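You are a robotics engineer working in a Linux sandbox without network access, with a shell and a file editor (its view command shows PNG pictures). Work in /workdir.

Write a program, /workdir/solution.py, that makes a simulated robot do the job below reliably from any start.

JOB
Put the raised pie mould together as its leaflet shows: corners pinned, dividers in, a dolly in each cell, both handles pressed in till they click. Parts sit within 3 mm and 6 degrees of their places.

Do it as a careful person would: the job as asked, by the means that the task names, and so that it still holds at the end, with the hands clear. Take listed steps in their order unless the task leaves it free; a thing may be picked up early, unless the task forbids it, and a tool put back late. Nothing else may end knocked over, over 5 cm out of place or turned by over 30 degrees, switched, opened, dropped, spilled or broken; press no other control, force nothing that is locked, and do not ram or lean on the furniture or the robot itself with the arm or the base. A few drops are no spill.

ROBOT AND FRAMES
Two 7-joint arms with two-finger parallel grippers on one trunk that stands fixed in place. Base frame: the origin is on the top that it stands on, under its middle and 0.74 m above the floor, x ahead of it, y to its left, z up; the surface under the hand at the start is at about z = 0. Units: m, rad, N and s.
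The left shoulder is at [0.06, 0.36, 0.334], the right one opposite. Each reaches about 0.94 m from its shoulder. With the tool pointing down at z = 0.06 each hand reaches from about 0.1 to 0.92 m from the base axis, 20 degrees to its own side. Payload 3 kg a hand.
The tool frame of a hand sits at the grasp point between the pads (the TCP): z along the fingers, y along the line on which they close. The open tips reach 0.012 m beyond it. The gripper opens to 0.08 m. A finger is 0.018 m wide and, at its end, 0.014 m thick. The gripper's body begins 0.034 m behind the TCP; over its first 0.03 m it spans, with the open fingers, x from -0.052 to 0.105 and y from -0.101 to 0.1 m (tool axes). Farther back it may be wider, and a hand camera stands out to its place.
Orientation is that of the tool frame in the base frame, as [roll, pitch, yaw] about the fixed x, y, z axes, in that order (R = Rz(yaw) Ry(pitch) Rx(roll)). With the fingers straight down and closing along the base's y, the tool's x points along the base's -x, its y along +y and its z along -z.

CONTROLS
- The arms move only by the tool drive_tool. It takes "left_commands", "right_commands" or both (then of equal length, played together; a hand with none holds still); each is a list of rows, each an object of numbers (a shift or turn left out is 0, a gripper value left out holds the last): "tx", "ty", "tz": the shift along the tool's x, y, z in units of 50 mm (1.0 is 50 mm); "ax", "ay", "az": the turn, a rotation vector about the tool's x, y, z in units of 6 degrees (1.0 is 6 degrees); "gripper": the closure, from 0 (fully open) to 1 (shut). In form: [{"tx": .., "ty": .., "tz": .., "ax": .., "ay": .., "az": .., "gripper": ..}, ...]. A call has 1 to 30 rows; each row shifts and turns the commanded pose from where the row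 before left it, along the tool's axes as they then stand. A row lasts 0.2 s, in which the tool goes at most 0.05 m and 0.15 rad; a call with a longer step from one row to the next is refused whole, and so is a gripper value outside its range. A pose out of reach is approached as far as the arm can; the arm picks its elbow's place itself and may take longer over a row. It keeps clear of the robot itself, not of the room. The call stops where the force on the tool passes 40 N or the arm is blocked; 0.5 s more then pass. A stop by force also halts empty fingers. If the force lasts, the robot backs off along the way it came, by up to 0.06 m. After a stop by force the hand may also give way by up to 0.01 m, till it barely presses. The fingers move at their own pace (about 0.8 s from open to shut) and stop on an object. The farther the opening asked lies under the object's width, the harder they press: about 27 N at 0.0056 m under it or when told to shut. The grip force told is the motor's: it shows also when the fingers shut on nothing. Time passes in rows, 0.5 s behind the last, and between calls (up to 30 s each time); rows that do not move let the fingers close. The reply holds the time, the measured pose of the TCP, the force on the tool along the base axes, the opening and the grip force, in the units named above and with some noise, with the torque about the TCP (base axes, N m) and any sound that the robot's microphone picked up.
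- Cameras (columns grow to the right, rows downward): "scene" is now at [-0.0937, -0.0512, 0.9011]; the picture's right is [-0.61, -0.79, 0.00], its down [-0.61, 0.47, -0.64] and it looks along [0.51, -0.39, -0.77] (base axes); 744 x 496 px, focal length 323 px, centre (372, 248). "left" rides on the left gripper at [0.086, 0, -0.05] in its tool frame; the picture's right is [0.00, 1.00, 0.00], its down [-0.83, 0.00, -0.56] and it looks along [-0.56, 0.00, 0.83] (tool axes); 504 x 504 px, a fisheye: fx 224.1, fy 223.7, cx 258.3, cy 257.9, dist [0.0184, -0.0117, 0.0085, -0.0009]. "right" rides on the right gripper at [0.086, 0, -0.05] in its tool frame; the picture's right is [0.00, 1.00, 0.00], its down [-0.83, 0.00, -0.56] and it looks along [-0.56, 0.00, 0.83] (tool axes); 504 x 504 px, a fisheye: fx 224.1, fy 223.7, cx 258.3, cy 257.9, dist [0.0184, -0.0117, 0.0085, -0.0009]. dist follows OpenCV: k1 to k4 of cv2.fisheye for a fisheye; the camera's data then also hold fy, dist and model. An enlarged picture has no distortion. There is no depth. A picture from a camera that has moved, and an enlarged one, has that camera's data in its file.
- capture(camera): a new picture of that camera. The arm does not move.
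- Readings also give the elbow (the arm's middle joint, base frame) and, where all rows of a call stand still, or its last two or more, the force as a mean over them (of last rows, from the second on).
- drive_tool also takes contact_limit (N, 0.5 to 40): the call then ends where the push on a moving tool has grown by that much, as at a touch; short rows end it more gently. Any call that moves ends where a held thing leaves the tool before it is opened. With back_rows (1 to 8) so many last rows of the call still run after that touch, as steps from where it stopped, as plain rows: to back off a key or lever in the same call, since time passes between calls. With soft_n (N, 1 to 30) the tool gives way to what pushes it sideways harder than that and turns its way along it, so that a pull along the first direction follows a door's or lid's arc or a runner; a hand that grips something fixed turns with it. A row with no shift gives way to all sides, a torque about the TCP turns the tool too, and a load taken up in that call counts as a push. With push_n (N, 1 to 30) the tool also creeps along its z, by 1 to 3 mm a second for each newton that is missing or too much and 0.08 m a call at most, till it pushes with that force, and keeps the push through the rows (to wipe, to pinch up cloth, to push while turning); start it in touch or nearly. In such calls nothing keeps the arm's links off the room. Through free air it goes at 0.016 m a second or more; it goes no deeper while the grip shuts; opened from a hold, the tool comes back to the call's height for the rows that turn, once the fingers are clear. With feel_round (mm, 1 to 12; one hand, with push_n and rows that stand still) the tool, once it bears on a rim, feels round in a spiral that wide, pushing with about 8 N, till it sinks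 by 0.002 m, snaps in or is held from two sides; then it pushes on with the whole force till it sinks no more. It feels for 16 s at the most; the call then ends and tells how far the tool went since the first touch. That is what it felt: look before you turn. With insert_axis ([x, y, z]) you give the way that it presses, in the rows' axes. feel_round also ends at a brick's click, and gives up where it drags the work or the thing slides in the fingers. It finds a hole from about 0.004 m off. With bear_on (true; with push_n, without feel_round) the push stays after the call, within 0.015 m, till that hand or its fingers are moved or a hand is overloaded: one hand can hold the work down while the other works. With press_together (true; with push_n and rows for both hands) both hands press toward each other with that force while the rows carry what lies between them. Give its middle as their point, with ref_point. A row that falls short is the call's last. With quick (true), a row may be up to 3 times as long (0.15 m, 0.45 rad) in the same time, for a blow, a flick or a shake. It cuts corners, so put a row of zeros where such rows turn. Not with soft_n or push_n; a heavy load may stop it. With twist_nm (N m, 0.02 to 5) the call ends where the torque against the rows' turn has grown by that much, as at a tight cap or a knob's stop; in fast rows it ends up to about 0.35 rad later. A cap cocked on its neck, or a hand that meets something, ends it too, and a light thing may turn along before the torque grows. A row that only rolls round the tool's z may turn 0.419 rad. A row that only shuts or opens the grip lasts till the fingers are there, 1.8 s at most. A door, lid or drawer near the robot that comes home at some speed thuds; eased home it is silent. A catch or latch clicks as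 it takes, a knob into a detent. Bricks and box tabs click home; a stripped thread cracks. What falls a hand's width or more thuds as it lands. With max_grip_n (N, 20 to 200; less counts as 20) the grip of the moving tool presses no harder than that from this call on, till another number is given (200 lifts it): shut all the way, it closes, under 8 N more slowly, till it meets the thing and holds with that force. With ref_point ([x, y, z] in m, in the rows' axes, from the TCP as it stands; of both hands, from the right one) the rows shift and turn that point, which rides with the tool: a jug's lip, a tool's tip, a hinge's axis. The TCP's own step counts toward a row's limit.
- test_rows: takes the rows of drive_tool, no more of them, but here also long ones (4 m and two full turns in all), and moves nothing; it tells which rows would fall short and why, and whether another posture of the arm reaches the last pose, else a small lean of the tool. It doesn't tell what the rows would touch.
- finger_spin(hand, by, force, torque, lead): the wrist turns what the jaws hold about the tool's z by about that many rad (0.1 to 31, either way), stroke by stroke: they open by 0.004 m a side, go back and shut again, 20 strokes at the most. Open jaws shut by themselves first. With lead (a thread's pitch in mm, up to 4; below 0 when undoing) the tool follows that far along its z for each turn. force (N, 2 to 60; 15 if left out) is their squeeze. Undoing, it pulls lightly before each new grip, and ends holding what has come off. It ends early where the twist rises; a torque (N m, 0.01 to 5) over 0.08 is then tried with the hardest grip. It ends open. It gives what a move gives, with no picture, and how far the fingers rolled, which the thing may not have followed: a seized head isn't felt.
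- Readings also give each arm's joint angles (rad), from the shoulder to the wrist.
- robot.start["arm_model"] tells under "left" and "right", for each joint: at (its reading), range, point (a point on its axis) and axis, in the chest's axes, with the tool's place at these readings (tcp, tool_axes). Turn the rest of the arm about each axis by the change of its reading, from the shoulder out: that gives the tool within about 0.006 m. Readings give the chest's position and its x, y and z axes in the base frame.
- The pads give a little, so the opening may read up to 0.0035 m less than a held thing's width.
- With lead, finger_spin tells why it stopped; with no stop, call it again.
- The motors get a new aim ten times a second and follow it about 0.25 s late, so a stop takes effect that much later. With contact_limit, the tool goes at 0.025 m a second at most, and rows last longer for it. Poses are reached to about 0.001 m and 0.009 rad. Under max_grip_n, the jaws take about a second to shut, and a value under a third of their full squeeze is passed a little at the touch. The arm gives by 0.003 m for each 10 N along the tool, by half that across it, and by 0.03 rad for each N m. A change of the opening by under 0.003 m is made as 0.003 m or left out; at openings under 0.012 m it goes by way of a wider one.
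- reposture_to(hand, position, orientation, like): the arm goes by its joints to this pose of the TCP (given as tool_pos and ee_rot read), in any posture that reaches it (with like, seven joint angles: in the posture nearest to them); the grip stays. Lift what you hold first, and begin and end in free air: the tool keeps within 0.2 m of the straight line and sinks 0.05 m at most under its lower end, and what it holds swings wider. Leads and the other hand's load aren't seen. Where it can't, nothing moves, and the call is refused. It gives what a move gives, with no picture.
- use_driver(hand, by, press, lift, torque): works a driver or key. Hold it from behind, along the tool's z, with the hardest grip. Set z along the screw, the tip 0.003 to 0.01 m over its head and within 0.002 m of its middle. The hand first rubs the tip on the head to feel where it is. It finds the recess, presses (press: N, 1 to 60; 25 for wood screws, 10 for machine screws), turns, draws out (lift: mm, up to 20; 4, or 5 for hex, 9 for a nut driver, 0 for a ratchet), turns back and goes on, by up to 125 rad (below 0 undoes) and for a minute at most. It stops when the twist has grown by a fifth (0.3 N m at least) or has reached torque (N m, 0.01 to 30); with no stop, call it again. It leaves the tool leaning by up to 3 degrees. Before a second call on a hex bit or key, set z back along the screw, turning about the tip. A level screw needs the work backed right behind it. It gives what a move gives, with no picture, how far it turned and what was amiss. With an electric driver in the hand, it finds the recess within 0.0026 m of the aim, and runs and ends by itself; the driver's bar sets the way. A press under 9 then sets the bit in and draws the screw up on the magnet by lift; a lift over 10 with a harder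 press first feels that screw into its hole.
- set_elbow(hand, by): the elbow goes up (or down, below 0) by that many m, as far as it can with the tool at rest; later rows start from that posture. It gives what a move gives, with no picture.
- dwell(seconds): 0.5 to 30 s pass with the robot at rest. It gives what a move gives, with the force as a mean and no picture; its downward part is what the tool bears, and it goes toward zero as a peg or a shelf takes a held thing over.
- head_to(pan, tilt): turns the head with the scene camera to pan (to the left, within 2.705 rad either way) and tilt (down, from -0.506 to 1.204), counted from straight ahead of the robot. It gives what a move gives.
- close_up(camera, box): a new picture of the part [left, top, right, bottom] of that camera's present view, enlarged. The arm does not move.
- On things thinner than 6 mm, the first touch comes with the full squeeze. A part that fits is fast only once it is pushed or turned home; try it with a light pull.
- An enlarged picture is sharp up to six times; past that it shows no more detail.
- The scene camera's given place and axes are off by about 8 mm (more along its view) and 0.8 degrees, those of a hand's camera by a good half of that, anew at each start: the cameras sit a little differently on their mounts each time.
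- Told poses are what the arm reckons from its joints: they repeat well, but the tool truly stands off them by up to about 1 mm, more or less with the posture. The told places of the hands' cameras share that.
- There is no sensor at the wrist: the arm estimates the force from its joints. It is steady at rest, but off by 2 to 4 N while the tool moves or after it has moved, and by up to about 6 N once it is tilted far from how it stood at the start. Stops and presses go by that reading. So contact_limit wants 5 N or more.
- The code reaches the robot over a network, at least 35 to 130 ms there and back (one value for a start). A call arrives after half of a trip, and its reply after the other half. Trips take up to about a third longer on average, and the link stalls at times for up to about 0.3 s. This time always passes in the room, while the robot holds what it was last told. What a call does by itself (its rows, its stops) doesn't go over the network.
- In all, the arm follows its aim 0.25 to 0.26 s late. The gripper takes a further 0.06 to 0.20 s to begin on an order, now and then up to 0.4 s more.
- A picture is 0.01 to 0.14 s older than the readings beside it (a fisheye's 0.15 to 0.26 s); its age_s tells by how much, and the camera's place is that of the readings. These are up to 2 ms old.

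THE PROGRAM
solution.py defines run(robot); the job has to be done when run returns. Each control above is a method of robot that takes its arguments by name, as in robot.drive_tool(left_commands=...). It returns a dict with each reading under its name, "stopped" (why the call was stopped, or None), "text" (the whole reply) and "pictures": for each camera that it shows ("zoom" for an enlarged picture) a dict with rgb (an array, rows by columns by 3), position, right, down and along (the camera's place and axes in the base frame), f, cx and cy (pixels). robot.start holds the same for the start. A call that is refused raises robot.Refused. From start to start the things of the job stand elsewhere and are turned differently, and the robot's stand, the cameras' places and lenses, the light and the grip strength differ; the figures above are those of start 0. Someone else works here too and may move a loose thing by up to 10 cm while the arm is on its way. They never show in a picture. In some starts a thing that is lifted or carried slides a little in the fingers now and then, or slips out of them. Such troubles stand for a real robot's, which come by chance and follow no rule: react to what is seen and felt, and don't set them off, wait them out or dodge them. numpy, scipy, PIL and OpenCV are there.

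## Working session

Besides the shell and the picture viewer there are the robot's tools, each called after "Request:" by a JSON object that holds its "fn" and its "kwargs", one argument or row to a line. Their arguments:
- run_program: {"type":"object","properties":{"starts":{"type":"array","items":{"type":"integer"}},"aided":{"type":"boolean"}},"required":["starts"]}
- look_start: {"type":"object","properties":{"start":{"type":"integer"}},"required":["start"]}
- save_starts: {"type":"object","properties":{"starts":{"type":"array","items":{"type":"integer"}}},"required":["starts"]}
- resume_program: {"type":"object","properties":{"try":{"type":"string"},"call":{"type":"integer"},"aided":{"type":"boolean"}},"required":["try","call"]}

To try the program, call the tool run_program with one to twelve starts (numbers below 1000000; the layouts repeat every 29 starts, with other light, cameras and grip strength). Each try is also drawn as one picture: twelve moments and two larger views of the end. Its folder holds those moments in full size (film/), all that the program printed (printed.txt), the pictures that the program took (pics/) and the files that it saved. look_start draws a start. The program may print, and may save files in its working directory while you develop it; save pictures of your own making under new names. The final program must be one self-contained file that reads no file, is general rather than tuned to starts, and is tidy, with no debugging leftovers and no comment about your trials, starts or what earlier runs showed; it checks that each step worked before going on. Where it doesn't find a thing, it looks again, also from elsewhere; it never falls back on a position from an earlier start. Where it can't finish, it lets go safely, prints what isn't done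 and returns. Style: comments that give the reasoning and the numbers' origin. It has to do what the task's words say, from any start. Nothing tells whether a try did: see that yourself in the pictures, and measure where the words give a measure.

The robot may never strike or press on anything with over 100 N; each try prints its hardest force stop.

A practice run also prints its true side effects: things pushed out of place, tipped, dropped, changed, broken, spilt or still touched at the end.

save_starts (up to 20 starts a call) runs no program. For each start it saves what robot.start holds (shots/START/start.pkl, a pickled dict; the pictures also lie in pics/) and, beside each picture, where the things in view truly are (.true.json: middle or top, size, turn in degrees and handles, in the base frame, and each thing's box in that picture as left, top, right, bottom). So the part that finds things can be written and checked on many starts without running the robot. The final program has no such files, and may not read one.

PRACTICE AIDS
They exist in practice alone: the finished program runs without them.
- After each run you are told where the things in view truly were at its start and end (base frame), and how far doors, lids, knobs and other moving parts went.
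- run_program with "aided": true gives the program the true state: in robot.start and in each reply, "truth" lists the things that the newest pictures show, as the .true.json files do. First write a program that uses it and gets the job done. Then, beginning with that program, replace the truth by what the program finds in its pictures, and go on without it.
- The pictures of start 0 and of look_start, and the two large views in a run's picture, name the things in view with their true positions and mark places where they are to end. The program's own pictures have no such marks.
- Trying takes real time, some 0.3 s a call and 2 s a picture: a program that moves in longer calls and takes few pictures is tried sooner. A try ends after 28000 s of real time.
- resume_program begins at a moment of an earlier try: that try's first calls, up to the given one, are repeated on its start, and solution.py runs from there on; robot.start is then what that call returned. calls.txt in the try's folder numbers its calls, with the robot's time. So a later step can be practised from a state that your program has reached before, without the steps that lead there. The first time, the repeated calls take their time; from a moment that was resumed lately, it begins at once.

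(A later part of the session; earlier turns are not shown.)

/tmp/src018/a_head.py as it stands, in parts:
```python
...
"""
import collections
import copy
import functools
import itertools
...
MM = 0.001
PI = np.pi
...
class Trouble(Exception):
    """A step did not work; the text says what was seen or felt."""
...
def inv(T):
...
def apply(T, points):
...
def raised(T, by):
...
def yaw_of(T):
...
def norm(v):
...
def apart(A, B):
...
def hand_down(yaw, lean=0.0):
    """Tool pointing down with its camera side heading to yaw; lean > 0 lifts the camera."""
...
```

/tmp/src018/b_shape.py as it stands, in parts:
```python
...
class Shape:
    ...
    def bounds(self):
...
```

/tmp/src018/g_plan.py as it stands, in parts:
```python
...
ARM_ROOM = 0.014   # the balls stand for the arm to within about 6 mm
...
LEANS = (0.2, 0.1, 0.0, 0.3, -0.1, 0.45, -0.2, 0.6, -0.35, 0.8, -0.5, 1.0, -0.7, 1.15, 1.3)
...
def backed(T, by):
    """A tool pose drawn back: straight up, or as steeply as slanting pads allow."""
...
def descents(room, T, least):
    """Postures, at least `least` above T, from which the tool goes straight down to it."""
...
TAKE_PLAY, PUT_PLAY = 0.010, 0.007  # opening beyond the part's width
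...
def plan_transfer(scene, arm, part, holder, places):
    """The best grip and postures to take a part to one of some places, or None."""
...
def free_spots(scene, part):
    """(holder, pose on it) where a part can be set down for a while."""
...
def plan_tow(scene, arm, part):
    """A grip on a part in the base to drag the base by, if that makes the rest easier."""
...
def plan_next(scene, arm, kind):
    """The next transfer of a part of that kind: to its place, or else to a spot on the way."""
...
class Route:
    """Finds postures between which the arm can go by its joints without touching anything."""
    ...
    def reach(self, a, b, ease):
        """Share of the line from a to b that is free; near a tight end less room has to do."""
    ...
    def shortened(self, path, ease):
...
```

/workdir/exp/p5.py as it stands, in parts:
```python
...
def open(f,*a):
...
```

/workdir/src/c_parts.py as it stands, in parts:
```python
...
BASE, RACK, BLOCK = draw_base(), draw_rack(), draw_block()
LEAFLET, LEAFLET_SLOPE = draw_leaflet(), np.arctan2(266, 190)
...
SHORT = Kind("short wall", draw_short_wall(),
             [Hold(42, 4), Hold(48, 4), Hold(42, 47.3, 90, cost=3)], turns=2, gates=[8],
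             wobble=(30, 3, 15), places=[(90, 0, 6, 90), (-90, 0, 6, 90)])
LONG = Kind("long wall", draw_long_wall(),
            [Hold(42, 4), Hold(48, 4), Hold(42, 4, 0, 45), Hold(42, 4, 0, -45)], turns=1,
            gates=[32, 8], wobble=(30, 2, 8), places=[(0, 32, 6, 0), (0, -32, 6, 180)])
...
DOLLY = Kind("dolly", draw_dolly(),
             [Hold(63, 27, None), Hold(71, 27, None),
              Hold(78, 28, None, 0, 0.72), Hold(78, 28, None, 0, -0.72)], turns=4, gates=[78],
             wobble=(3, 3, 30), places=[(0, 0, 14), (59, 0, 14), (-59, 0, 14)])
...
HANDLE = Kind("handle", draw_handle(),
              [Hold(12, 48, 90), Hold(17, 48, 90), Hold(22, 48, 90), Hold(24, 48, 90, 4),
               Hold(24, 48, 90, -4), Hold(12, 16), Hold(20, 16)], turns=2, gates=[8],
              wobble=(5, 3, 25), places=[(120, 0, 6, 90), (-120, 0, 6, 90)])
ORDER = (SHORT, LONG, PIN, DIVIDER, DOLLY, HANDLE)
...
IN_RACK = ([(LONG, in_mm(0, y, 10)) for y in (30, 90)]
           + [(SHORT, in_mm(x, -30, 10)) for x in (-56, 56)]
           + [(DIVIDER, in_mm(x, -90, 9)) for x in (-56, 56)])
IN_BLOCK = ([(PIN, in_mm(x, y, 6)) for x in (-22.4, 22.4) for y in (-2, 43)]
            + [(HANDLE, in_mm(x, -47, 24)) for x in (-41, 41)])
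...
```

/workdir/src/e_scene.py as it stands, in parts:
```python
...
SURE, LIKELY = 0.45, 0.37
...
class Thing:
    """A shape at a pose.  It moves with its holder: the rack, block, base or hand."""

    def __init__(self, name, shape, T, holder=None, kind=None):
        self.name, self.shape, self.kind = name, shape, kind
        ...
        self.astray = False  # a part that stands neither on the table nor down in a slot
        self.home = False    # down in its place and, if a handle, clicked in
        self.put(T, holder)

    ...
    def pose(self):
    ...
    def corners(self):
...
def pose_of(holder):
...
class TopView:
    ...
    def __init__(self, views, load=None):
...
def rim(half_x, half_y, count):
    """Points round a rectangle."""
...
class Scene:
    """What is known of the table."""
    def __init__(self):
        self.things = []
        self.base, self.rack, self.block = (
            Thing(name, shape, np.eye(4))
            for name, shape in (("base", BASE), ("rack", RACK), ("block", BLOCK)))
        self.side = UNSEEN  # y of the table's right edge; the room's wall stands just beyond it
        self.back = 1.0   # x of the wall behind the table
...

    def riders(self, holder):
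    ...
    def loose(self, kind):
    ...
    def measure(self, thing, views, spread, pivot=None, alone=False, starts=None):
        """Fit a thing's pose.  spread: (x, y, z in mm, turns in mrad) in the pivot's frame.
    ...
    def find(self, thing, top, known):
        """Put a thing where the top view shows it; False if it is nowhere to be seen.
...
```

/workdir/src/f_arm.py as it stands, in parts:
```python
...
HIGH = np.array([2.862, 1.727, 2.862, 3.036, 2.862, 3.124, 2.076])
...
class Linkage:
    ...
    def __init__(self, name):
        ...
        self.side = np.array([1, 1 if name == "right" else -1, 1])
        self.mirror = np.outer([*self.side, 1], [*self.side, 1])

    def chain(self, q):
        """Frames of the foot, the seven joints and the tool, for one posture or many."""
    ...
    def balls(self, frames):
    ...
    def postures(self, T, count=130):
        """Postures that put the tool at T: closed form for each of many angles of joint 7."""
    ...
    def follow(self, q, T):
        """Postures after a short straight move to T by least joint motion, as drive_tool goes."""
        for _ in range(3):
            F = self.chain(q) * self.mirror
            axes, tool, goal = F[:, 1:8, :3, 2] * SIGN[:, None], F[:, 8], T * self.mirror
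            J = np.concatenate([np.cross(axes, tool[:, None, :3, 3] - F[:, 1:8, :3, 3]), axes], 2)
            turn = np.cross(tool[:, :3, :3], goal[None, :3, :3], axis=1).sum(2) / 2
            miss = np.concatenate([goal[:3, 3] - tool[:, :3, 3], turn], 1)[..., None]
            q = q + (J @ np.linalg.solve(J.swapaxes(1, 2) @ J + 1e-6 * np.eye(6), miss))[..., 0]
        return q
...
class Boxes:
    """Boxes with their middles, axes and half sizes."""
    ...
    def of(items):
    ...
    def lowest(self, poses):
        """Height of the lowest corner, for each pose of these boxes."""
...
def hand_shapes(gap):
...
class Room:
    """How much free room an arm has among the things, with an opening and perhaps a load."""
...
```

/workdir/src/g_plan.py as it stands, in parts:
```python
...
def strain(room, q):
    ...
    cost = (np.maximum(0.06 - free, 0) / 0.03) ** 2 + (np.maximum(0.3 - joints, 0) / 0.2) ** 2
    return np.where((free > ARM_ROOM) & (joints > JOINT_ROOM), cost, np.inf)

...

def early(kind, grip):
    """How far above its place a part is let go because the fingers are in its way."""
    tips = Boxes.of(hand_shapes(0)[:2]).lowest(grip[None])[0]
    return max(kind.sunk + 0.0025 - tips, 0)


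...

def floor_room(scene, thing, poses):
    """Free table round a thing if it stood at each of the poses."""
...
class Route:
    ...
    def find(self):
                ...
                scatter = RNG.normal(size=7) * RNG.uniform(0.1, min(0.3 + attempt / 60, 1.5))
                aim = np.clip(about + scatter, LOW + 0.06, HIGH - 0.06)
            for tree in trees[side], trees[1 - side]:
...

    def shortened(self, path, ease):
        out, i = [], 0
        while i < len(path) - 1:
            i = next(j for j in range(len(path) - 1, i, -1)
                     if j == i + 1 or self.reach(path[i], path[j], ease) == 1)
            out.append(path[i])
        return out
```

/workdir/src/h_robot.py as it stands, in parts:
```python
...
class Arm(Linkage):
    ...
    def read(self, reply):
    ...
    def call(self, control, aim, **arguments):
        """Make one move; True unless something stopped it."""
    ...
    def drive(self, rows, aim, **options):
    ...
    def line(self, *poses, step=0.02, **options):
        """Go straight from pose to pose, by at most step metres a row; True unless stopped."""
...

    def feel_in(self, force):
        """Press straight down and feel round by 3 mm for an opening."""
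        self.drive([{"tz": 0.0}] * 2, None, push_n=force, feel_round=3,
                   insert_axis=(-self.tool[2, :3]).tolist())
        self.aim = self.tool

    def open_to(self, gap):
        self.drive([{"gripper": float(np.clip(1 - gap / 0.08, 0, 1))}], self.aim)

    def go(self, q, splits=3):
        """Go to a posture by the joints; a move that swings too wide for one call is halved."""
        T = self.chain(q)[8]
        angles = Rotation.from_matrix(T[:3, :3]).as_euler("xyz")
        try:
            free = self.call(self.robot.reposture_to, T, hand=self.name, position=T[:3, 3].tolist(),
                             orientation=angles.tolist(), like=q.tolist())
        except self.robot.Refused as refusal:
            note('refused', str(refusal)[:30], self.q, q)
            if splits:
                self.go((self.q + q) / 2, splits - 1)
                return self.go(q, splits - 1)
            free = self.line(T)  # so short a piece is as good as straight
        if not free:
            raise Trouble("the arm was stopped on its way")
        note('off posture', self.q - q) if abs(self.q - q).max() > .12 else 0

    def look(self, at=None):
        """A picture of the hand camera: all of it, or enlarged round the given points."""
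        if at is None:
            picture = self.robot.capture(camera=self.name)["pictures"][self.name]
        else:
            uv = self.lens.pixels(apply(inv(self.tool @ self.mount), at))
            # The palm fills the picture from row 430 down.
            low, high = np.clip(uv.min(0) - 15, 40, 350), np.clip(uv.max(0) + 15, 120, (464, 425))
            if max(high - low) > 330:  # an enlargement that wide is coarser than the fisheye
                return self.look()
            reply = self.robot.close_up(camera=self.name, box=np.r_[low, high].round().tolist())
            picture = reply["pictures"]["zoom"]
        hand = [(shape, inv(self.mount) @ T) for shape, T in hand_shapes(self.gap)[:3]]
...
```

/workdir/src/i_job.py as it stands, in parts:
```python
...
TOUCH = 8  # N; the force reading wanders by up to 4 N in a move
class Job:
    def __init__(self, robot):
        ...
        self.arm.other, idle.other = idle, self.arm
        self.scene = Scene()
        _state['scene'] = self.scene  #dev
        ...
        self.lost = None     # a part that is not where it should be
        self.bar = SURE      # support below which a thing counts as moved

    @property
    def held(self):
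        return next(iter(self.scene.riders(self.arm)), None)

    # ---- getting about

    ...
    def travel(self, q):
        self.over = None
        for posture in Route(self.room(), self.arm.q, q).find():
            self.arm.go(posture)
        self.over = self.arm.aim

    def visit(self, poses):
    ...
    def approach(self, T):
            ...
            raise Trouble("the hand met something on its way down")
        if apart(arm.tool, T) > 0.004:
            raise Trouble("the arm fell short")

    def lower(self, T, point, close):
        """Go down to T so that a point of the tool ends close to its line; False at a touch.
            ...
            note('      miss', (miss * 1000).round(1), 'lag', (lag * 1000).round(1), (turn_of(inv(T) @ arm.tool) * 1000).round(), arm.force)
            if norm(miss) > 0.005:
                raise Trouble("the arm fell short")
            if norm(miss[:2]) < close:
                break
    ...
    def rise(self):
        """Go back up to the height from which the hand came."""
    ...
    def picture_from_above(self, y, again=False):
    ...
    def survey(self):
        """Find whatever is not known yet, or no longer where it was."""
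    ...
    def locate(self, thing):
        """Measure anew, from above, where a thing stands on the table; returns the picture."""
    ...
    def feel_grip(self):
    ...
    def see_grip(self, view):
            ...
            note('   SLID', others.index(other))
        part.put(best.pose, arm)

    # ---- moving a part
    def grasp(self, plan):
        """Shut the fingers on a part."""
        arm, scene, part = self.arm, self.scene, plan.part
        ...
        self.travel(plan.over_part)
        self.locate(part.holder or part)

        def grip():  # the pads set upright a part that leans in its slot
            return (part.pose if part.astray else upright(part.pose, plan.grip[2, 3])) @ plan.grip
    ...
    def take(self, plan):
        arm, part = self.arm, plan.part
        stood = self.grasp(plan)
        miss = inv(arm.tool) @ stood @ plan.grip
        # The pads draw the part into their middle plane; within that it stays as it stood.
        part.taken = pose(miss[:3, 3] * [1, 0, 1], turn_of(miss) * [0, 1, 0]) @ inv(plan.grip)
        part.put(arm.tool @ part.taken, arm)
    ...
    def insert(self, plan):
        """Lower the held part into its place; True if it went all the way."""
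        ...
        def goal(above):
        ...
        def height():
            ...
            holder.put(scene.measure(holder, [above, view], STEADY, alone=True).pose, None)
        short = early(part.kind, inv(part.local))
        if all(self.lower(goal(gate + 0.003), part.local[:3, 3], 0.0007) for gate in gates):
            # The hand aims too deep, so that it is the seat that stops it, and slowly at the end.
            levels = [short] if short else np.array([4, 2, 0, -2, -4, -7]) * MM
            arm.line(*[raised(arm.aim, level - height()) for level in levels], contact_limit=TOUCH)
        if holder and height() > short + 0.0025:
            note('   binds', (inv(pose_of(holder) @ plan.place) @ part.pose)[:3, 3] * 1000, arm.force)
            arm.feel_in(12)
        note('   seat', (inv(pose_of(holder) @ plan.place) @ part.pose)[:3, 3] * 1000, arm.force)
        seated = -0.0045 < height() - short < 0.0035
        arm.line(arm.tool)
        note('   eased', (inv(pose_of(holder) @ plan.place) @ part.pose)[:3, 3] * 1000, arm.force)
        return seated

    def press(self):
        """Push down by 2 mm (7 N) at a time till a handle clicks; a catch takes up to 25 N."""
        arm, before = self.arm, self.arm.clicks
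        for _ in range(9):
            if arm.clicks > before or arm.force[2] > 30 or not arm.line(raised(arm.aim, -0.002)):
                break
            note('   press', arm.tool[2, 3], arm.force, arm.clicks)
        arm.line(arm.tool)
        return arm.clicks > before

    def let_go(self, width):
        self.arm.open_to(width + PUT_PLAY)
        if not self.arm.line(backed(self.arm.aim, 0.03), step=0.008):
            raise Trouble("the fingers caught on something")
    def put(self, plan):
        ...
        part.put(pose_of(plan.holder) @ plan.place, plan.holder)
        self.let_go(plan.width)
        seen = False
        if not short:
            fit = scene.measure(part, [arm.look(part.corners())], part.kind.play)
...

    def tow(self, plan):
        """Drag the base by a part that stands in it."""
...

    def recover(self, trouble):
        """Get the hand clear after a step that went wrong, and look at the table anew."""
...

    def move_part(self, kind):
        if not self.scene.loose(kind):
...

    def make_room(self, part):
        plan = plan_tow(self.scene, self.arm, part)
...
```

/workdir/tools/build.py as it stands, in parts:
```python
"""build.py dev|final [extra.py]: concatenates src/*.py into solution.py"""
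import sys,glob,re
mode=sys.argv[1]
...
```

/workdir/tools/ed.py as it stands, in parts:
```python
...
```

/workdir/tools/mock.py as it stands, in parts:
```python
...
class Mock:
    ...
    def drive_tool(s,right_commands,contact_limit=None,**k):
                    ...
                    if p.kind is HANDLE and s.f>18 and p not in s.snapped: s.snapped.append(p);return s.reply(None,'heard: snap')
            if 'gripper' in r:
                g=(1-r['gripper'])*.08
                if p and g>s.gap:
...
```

View /workdir/view/a.png

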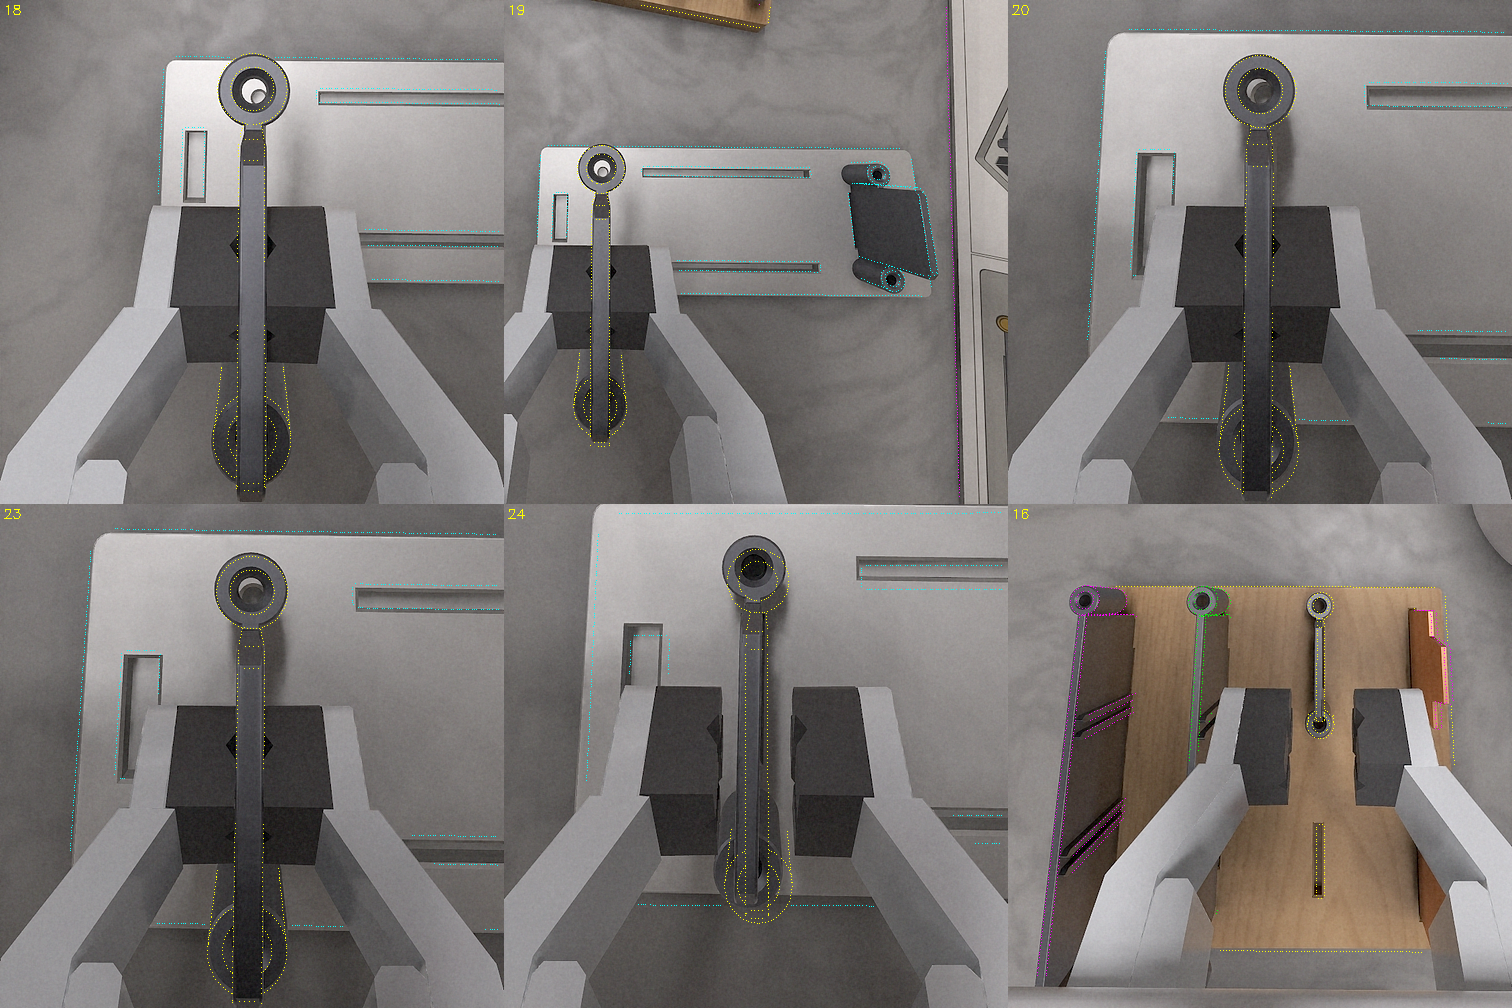

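```bash
cd /workdir && cp -r src /tmp/src019 && cat > /tmp/e1.py <<'E'
exec(open('/workdir/tools/ed.py').read())
between('h_robot.py','    def go(self','    def look(','''    def go(self, q, splits=3):
        """Go to a posture by the joints; False if the arm chose another one for that pose.

        A move that swings too wide or too low for one call is halved.  So is one that the
        robot refuses, as it does where the way leads through a singular posture.
        """
        frames = self.chain(np.linspace(self.q, q, 9))
        T, way = frames[-1, 8], frames[:, 8, :3, 3]
        swing = norm(way - np.linspace(way[0], way[-1], 9)).max()
        sag = way[[0, -1], 2].min() - way[:, 2].min()
        free = None
        if swing < 0.17 and sag < 0.035:  # the task allows 0.2 and 0.05 m
            with contextlib.suppress(self.robot.Refused):
                angles = Rotation.from_matrix(T[:3, :3]).as_euler("xyz")
                free = self.call(self.robot.reposture_to, T, hand=self.name, like=q.tolist(),
                                 position=T[:3, 3].tolist(), orientation=angles.tolist())
            note('refused', self.q, q) if free is None else 0
        if free is None and splits:
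            return self.go((self.q + q) / 2, splits - 1) and self.go(q, splits - 1)
        if free is None:  # so short a piece is as good as straight
            free = self.line(T)
        if not free:
            self.shunned.append(q)
            raise Trouble("the arm was stopped on its way")
        off = norm(self.balls(self.chain(self.q)) - self.balls(frames[-1])).max()
        note('off posture', self.q - q, off) if off > .015 else 0
        return off < 0.03

''')
sub('a_head.py','import collections\n','import collections\nimport contextlib\n')
sub('f_arm.py','''        self.mirror = np.outer([*self.side, 1], [*self.side, 1])
''','''        self.mirror = np.outer([*self.side, 1], [*self.side, 1])
        self.shunned = []  # postures in which the arm did not do as it was told
''')
sub('g_plan.py','''    return np.where((free > ARM_ROOM)''','''    for posture in room.arm.shunned:
        cost += 5 * (abs(q - posture).max(1) < 0.4)
    return np.where((free > ARM_ROOM)''',
'LOW + 0.06, HIGH - 0.06','LOW + 0.12, HIGH - 0.12')
between('g_plan.py','    def shortened(',None,'''    def shortened(self, path, ease):
        """Leave out the postures that are not needed and pull the others in."""
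        def free(*postures):
            return all(self.reach(a, b, ease) == 1 for a, b in zip(postures, postures[1:]))

        out, i = path[:1], 0
        while i < len(path) - 1:
            i = next(j for j in range(len(path) - 1, i, -1) if j == i + 1 or free(path[i], path[j]))
            out.append(path[i])
        for joints, i in itertools.product([1, *np.eye(7)] * 2, range(1, len(out) - 1)):
            nearer = out[i] + 0.5 * joints * ((out[i - 1] + out[i + 1]) / 2 - out[i])
            if free(out[i - 1], nearer, out[i + 1]):
                out[i] = nearer
        return out[1:]
''')
sub('i_job.py','''        for posture in Route(self.room(), self.arm.q, q).find():
            self.arm.go(posture)
        self.over = self.arm.aim
''','''        for _ in range(3):
            if all(map(self.arm.go, Route(self.room(), self.arm.q, q).find())):
                self.over = self.arm.aim
                return
        self.arm.shunned.append(q)
        raise Trouble("the arm does not take the posture that was planned")
''','''        if apart(arm.tool, T) > 0.004:
''','''        if apart(arm.tool, T) > 0.004:
            arm.shunned.append(arm.q)
''','''            if norm(miss) > 0.005:
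''','''            if norm(miss) > 0.005:
                arm.shunned.append(arm.q)
''','''        part.put(best.pose, arm)
''','''        # From above the camera judges heights to 4 mm only; the slot it stood in tells better.
        part.put(raised(best.pose, (arm.tool @ part.taken - best.pose)[2, 3]), arm)
''','''        """Shut the fingers on a part."""''','''        """Shut the fingers on a part; returns where it stood, or None if the plan is stale."""''',
'''        self.locate(part.holder or part)

''','''        planned = part.pose
        self.locate(part.holder or part)
        if apart(planned, part.pose) > 0.01 or abs(yaw_of(inv(planned) @ part.pose)) > 0.12:
            note('STALE')
            return None

''','''        stood = self.grasp(plan)
''','''        stood = self.grasp(plan)
        if stood is None:
            return
''')
between('i_job.py','        short = early(part.kind, inv(part.local))\n        if all(self.lower','    def press(self)','''        short = early(part.kind, inv(part.local))

        def sink(force):
            # The hand aims too deep, so that it is the seat that stops it, and slowly at the end.
            levels = [short] if short else np.array([4, 2, 0, -2, -4, -8]) * MM
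            steps = [raised(arm.aim, level - height()) for level in levels if level < height()]
            return not steps or arm.line(*steps, contact_limit=force)

        def stuck():  # halfway between the seat and the rim of an 8 mm slot
            note('   binds', height() * 1000, arm.force) if height() > short + 0.004 else 0
            return height() > short + 0.004

        if all(self.lower(goal(gate + 0.003), part.local[:3, 3], 0.0007) for gate in gates):
            sink(TOUCH)
        if holder and stuck():  # a chamfer that meets the rim has to nudge the loose base first
            sink(TOUCH + 4)
        for _ in range(2):      # a pin has two knuckles to find
            if holder and stuck() and arm.feel_in(12):
                sink(TOUCH)
            else:
                break
        note('   seat', (inv(pose_of(holder) @ plan.place) @ part.pose)[:3, 3] * 1000, arm.force)
        seated = not stuck() and height() > short - 0.005
        arm.line(arm.tool)
        return seated

''')
between('h_robot.py','    def feel_in(','    def open_to','''    def feel_in(self, force):
        """Press straight down and feel round by 3 mm for an opening; True if the tool sank in."""
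        before = self.tool
        stopped = not self.drive([{"tz": 0.0}] * 2, None, push_n=force, feel_round=3,
                                 insert_axis=(-self.tool[2, :3]).tolist())
        self.aim = self.tool
        if not stopped:  # only a stop makes the commanded pose known again
            self.line(raised(self.aim, -0.012), step=0.002, contact_limit=6)
        return before[2, 3] - self.tool[2, 3] > 0.002

''')
between('i_job.py','    def let_go(','    def tow(','''    def let_go(self, part, width):
        """Open the fingers and draw their tips 14 mm above the part, over one that sits on a rim."""
        arm = self.arm
        arm.open_to(width + PUT_PLAY)
        by = part.corners()[:, 2].max() + 0.014 - fingertip(arm.aim)[2]
        if not arm.line(backed(arm.aim, by), step=0.008):
            raise Trouble("the fingers caught on something")

    def put(self, plan):
        arm, scene, part = self.arm, self.scene, plan.part
        clicks, in_base = arm.clicks, plan.holder is scene.base
        for _ in range(3):
            self.travel(plan.over_place)
            if self.insert(plan) or arm.clicks > clicks:
                break
            if not arm.line(raised(arm.aim, 0.015), step=0.003, contact_limit=20):
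                self.feel_grip()
                break  # it sticks: the rest is done from the top
            self.rise()
        else:
            raise Trouble(f"the {part.name} does not go into its place")
        part.clicked = arm.clicks > clicks or part.kind is HANDLE and in_base and self.press()
        short = early(part.kind, inv(part.local))
        pushed = (part.pose - pose_of(plan.holder) @ plan.place)[:2, 3]
        part.put(pose_of(plan.holder) @ plan.place, plan.holder)
        self.let_go(part, plan.width)
        if in_base:
            if norm(pushed) > 0.002:
                self.locate(scene.base)
            part.home = not short and (part.clicked or part.kind is not HANDLE) and self.sits(part)
            if not part.home:
                self.press_on_top(part)
        self.rise()

    def sits(self, part):
        """Whether the camera sees a part within the task's 3 mm and 6 degrees of its place."""
        fit = self.scene.measure(part, [self.arm.look(part.corners())], part.kind.play)
        return fit.support > LIKELY and norm(fit.x[:3]) < 0.003 and norm(fit.x[3:]) < np.radians(6)

    def press_on_top(self, part):
        """Press a part home with the shut fingertips, and feel that it stands at its height."""
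        arm, clicks = self.arm, self.arm.clicks
        arm.open_to(0)
        if arm.gap > 0.0015:
            raise Trouble("there is something between the fingers")
        top = apply(part.pose, part.shape.bounds()[1] * [0, 0, 1])
        T = pose(top - fingertip(arm.aim)) @ arm.aim
        arm.line(raised(T, (arm.aim - T)[2, 3]), raised(T, -0.008), contact_limit=TOUCH)
        if part.kind is HANDLE:
            part.clicked = part.clicked or arm.clicks > clicks or self.press()
        note('   patted', (arm.tool - T)[2, 3], arm.force)
        if abs((arm.tool - T)[2, 3]) > 0.004:
            self.lost = part
            raise Trouble(f"the {part.name} does not sit in its place")
        if part.kind is HANDLE and not part.clicked:
            raise Trouble("the handle did not click")
        part.home = True

    def press_again(self, part):
        """Go back to a part that stands in its place but is not known to be home."""
        self.arm.open_to(0)
        self.travel(plan_press(self.scene, self.arm, part))
        self.locate(self.scene.base)
        self.press_on_top(part)
        self.rise()

''')
sub('i_job.py','''        self.grasp(plan)
        start,''','''        if self.grasp(plan) is None:
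            raise Trouble("the base has been moved")
        start,''','''        self.let_go(plan.width)
        self.rise()
        self.locate(base)''','''        self.let_go(plan.part, plan.width)
        self.rise()
        self.locate(base)''')
between('i_job.py','    def move_part(',None,'''    def make_room(self):
        """Drag the base to where the rest is easier to reach; False if it is best left alone."""
        parts = self.scene.riders(self.scene.base)
        for kind in HANDLE, LONG, SHORT:
            part = next((part for part in parts if part.kind is kind and part.home), None)
            if part:
                plan = plan_tow(self.scene, self.arm, part)
                if plan:
                    self.tow(plan)
                return bool(plan)
        return False

    def work_on(self, kind):
        """Do the next thing that the parts of a kind need."""
        scene = self.scene
        for part in scene.riders(scene.base):
            if not part.home:
                self.press_again(part)
        if not scene.loose(kind):
            return
        plan = plan_next(scene, self.arm, kind)
        if not plan:
            if self.held or not self.make_room():
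                raise Trouble(f"the hand has no way to move a {kind.name}")
            return
        note('MOVE', kind.name, plan.holder and plan.holder.name, plan.place[:2, 3], 'cost %.1f lean %.2f' % (plan.cost, np.arcsin(plan.grip[2, 0])), plan.over_part.round(1), plan.over_place.round(1), 't', _state['time'])
        if not self.held:
            self.take(plan)
        if self.held:
            self.put(plan)

    def undone(self):
        """The parts that are not home yet, in the leaflet's order."""
        return [part for kind in ORDER for part in self.scene.things
                if part.kind is kind and not part.home]

    def assemble(self):
        self.persist(self.prepare)
        towing = [SHORT, LONG, HANDLE]  # the first of each pair gives the hand a grip on the base
        for _ in range(60):  # fifteen parts, a few of them moved twice, and ample to spare
            if not self.undone():
                return
            kind = self.undone()[0].kind
            if kind in towing and len(self.scene.loose(kind)) == 1:
                towing.remove(kind)
                self.persist(self.make_room)
            self.persist(functools.partial(self.work_on, kind))
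        raise Trouble("the work does not get on")

    def withdraw(self):
        """Set down what the hand still holds, and take the hand well above the work."""
        with contextlib.suppress(*self.troubles):
            self.get_clear()
            if self.held:
                spots = free_spots(self.scene, self.held)
                plans = (plan_transfer(self.scene, self.arm, self.held, holder, [T])
                         for holder, T in spots)
                for plan in itertools.islice(filter(None, plans), 1):
                    self.put(plan)
        with contextlib.suppress(*self.troubles):
            self.picture_from_above(-0.3)


def run(robot):
    job = Job(robot)
    try:
        job.assemble()
        print("The mould is together: every part is in its place and both handles have clicked.")
    except job.troubles as trouble:
        left = collections.Counter(part.name for part in job.undone())
        names = ", ".join(f"{count} x {name}" for name, count in left.items())
        print(f"Not finished, because {trouble}. Not in place: {names or 'all parts'}.")
        note('GAVE UP', trouble)
    job.withdraw()
''')
between('i_job.py','    def recover(','    def make_room(','''    def get_clear(self):
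        """Take the hand up after a step that went wrong."""
        arm, part = self.arm, self.held
        arm.line(arm.aim)
        if part and arm.gap < 0.5 * part.width:
            part.put(part.pose, None)
            self.lost = part
        elif not part:
            arm.open_to(arm.gap + PUT_PLAY)
        self.rise()

    def persist(self, step):
        """Do a step; after trouble look again and repeat it, with less trust in the first look."""
        self.bar, trouble = SURE, None
        for _ in range(6):
            try:
                if trouble:
                    print(f"Looking again, because {trouble}.")
                    note('TROUBLE', trouble)
                    self.get_clear()
                    self.survey()
                return step()
            except self.troubles as error:
                trouble, self.bar = error, max(self.bar - 0.06, 0.3)
        raise trouble

''')
sub('i_job.py','''        self.bar = SURE      # support below which a thing counts as moved
''','''        self.bar = SURE      # support below which a thing counts as moved
        self.troubles = Trouble, robot.Refused
        # What is still to be found on the table, each with the kit that stands in it.
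        self.unseen = [(Thing("leaflet", LEAFLET), []) for _ in range(2)]
        self.unseen += [(scene.base, []), (scene.rack, IN_RACK), (scene.block, IN_BLOCK)]
        self.unseen += [(Thing(DOLLY.name, DOLLY.shape, kind=DOLLY), []) for _ in range(3)]
''','self.scene = Scene()','self.scene = scene = Scene()')
sub('e_scene.py','def __init__(self, name, shape, T, holder=None, kind=None):','def __init__(self, name, shape, T=np.eye(4), holder=None, kind=None):',
'''        self.home = False    # down in its place and, if a handle, clicked in
''','''        self.home = False    # seen or felt to be down in its place
        self.clicked = False
''','''        self.base, self.rack, self.block = (
            Thing(name, shape, np.eye(4))
            for name, shape in (("base", BASE), ("rack", RACK), ("block", BLOCK)))
''','''        self.base, self.rack, self.block = map(Thing, ("base", "rack", "block"), (BASE, RACK, BLOCK))
''')
sub('g_plan.py','''def early(kind, grip):
    """How far above its place a part is let go because the fingers are in its way."""
    tips = Boxes.of(hand_shapes(0)[:2]).lowest(grip[None])[0]
    return max(kind.sunk + 0.0025 - tips, 0)
''','''def fingertip(T):
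    """Middle of the lower edge of the shut fingertips."""
    return min(apply(T, np.array([(-8.9, 0, 10.3), (8.9, 0, 10.3)]) * MM), key=lambda P: P[2])


def early(kind, grip):
    """How far above its place a part is let go because the fingers are in its way."""
    return max(kind.sunk + 0.0025 - fingertip(grip)[2], 0)
''','''def floor_room(''','''def plan_press(scene, arm, part):
    """A posture from which the shut fingertips go straight down onto a part's top."""
    room = Room(scene, arm, 0, without=part)
    top = apply(part.pose, part.shape.bounds()[1] * [0, 0, 1])
    for lean, yaw in itertools.product(LEANS, yaw_of(part.pose) + np.arange(8) * PI / 4):
        T = hand_down(yaw, lean)
        q, cost = descents(room, pose(top - fingertip(T)) @ T, 0.05)
        if len(q):
            return q[cost.argmin()]
    raise Trouble(f"the hand has no way to press on the {part.name}")


def floor_room(''')
E
python /tmp/e1.py && export OMP_NUM_THREADS=1 && (timeout 550 python tools/mock.py 3 & timeout 550 python tools/mock.py 17 move:dolly:60:0.03:0.04; wait)
```

```text
   released pin 9.9 mm off
Looking again, because the pin does not sit in its place.
Looking again, because the pin does not sit in its place.
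Looking again, because the pin does not sit in its place.
Looking again, because the pin does not sit in its place.
Looking again, because the pin does not sit in its place.
Not finished, because the pin does not sit in its place. Not in place: 4 x pin, 2 x divider, 3 x dolly, 2 x handle.
['3'] on base 5 snapped 0 calls 166 pics 68 102s
   released pin 9.9 mm off
Looking again, because the pin does not sit in its place.
Looking again, because the pin does not sit in its place.
Looking again, because the pin does not sit in its place.
Looking again, because the dolly is not to be seen.
Looking again, because the pin does not sit in its place.
Not finished, because the pin does not sit in its place. Not in place: 4 x pin, 2 x divider, 3 x dolly, 2 x handle.
['17', 'move:dolly:60:0.03:0.04'] on base 5 snapped 0 calls 177 pics 77 125s
```

```bash
cd /workdir && cat > /tmp/e2.py <<'E'
exec(open('/workdir/tools/ed.py').read())
sub('/workdir/tools/mock.py',"""            if 'gripper' in r:
""","""            if not p and s.gap==0:
                for t in s.sc.riders(s.sc.base):
                    d=apply(t.pose,t.shape.bounds()[1]*[0,0,1])-fingertip(s.aim)
                    if norm(d[:2])<.008 and d[2]>0:
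                        s.goto(raised(s.aim,d[2]));s.f=3300*d[2]
                        if contact_limit: s.aim=s.pose;s.f=0;return s.reply('as was asked')
            if 'gripper' in r:
""")
E
python /tmp/e2.py; export OMP_NUM_THREADS=1 && (timeout 570 python tools/mock.py 3 & timeout 570 python tools/mock.py 17 move:dolly:30:0.03:0.04; wait); python tools/build.py dev
```

```text
   released pin 9.9 mm off
   released pin 10.0 mm off
   released pin 10.2 mm off
   released pin 10.2 mm off
The mould is together: every part is in its place and both handles have clicked.
['3'] on base 15 snapped 2 calls 308 pics 95 227s
   released pin 9.9 mm off
   released pin 10.0 mm off
   released pin 10.5 mm off
   released pin 10.3 mm off
Looking again, because the dolly is not where it was.
The mould is together: every part is in its place and both handles have clicked.
['17', 'move:dolly:30:0.03:0.04'] on base 15 snapped 2 calls 333 pics 104 277s
```

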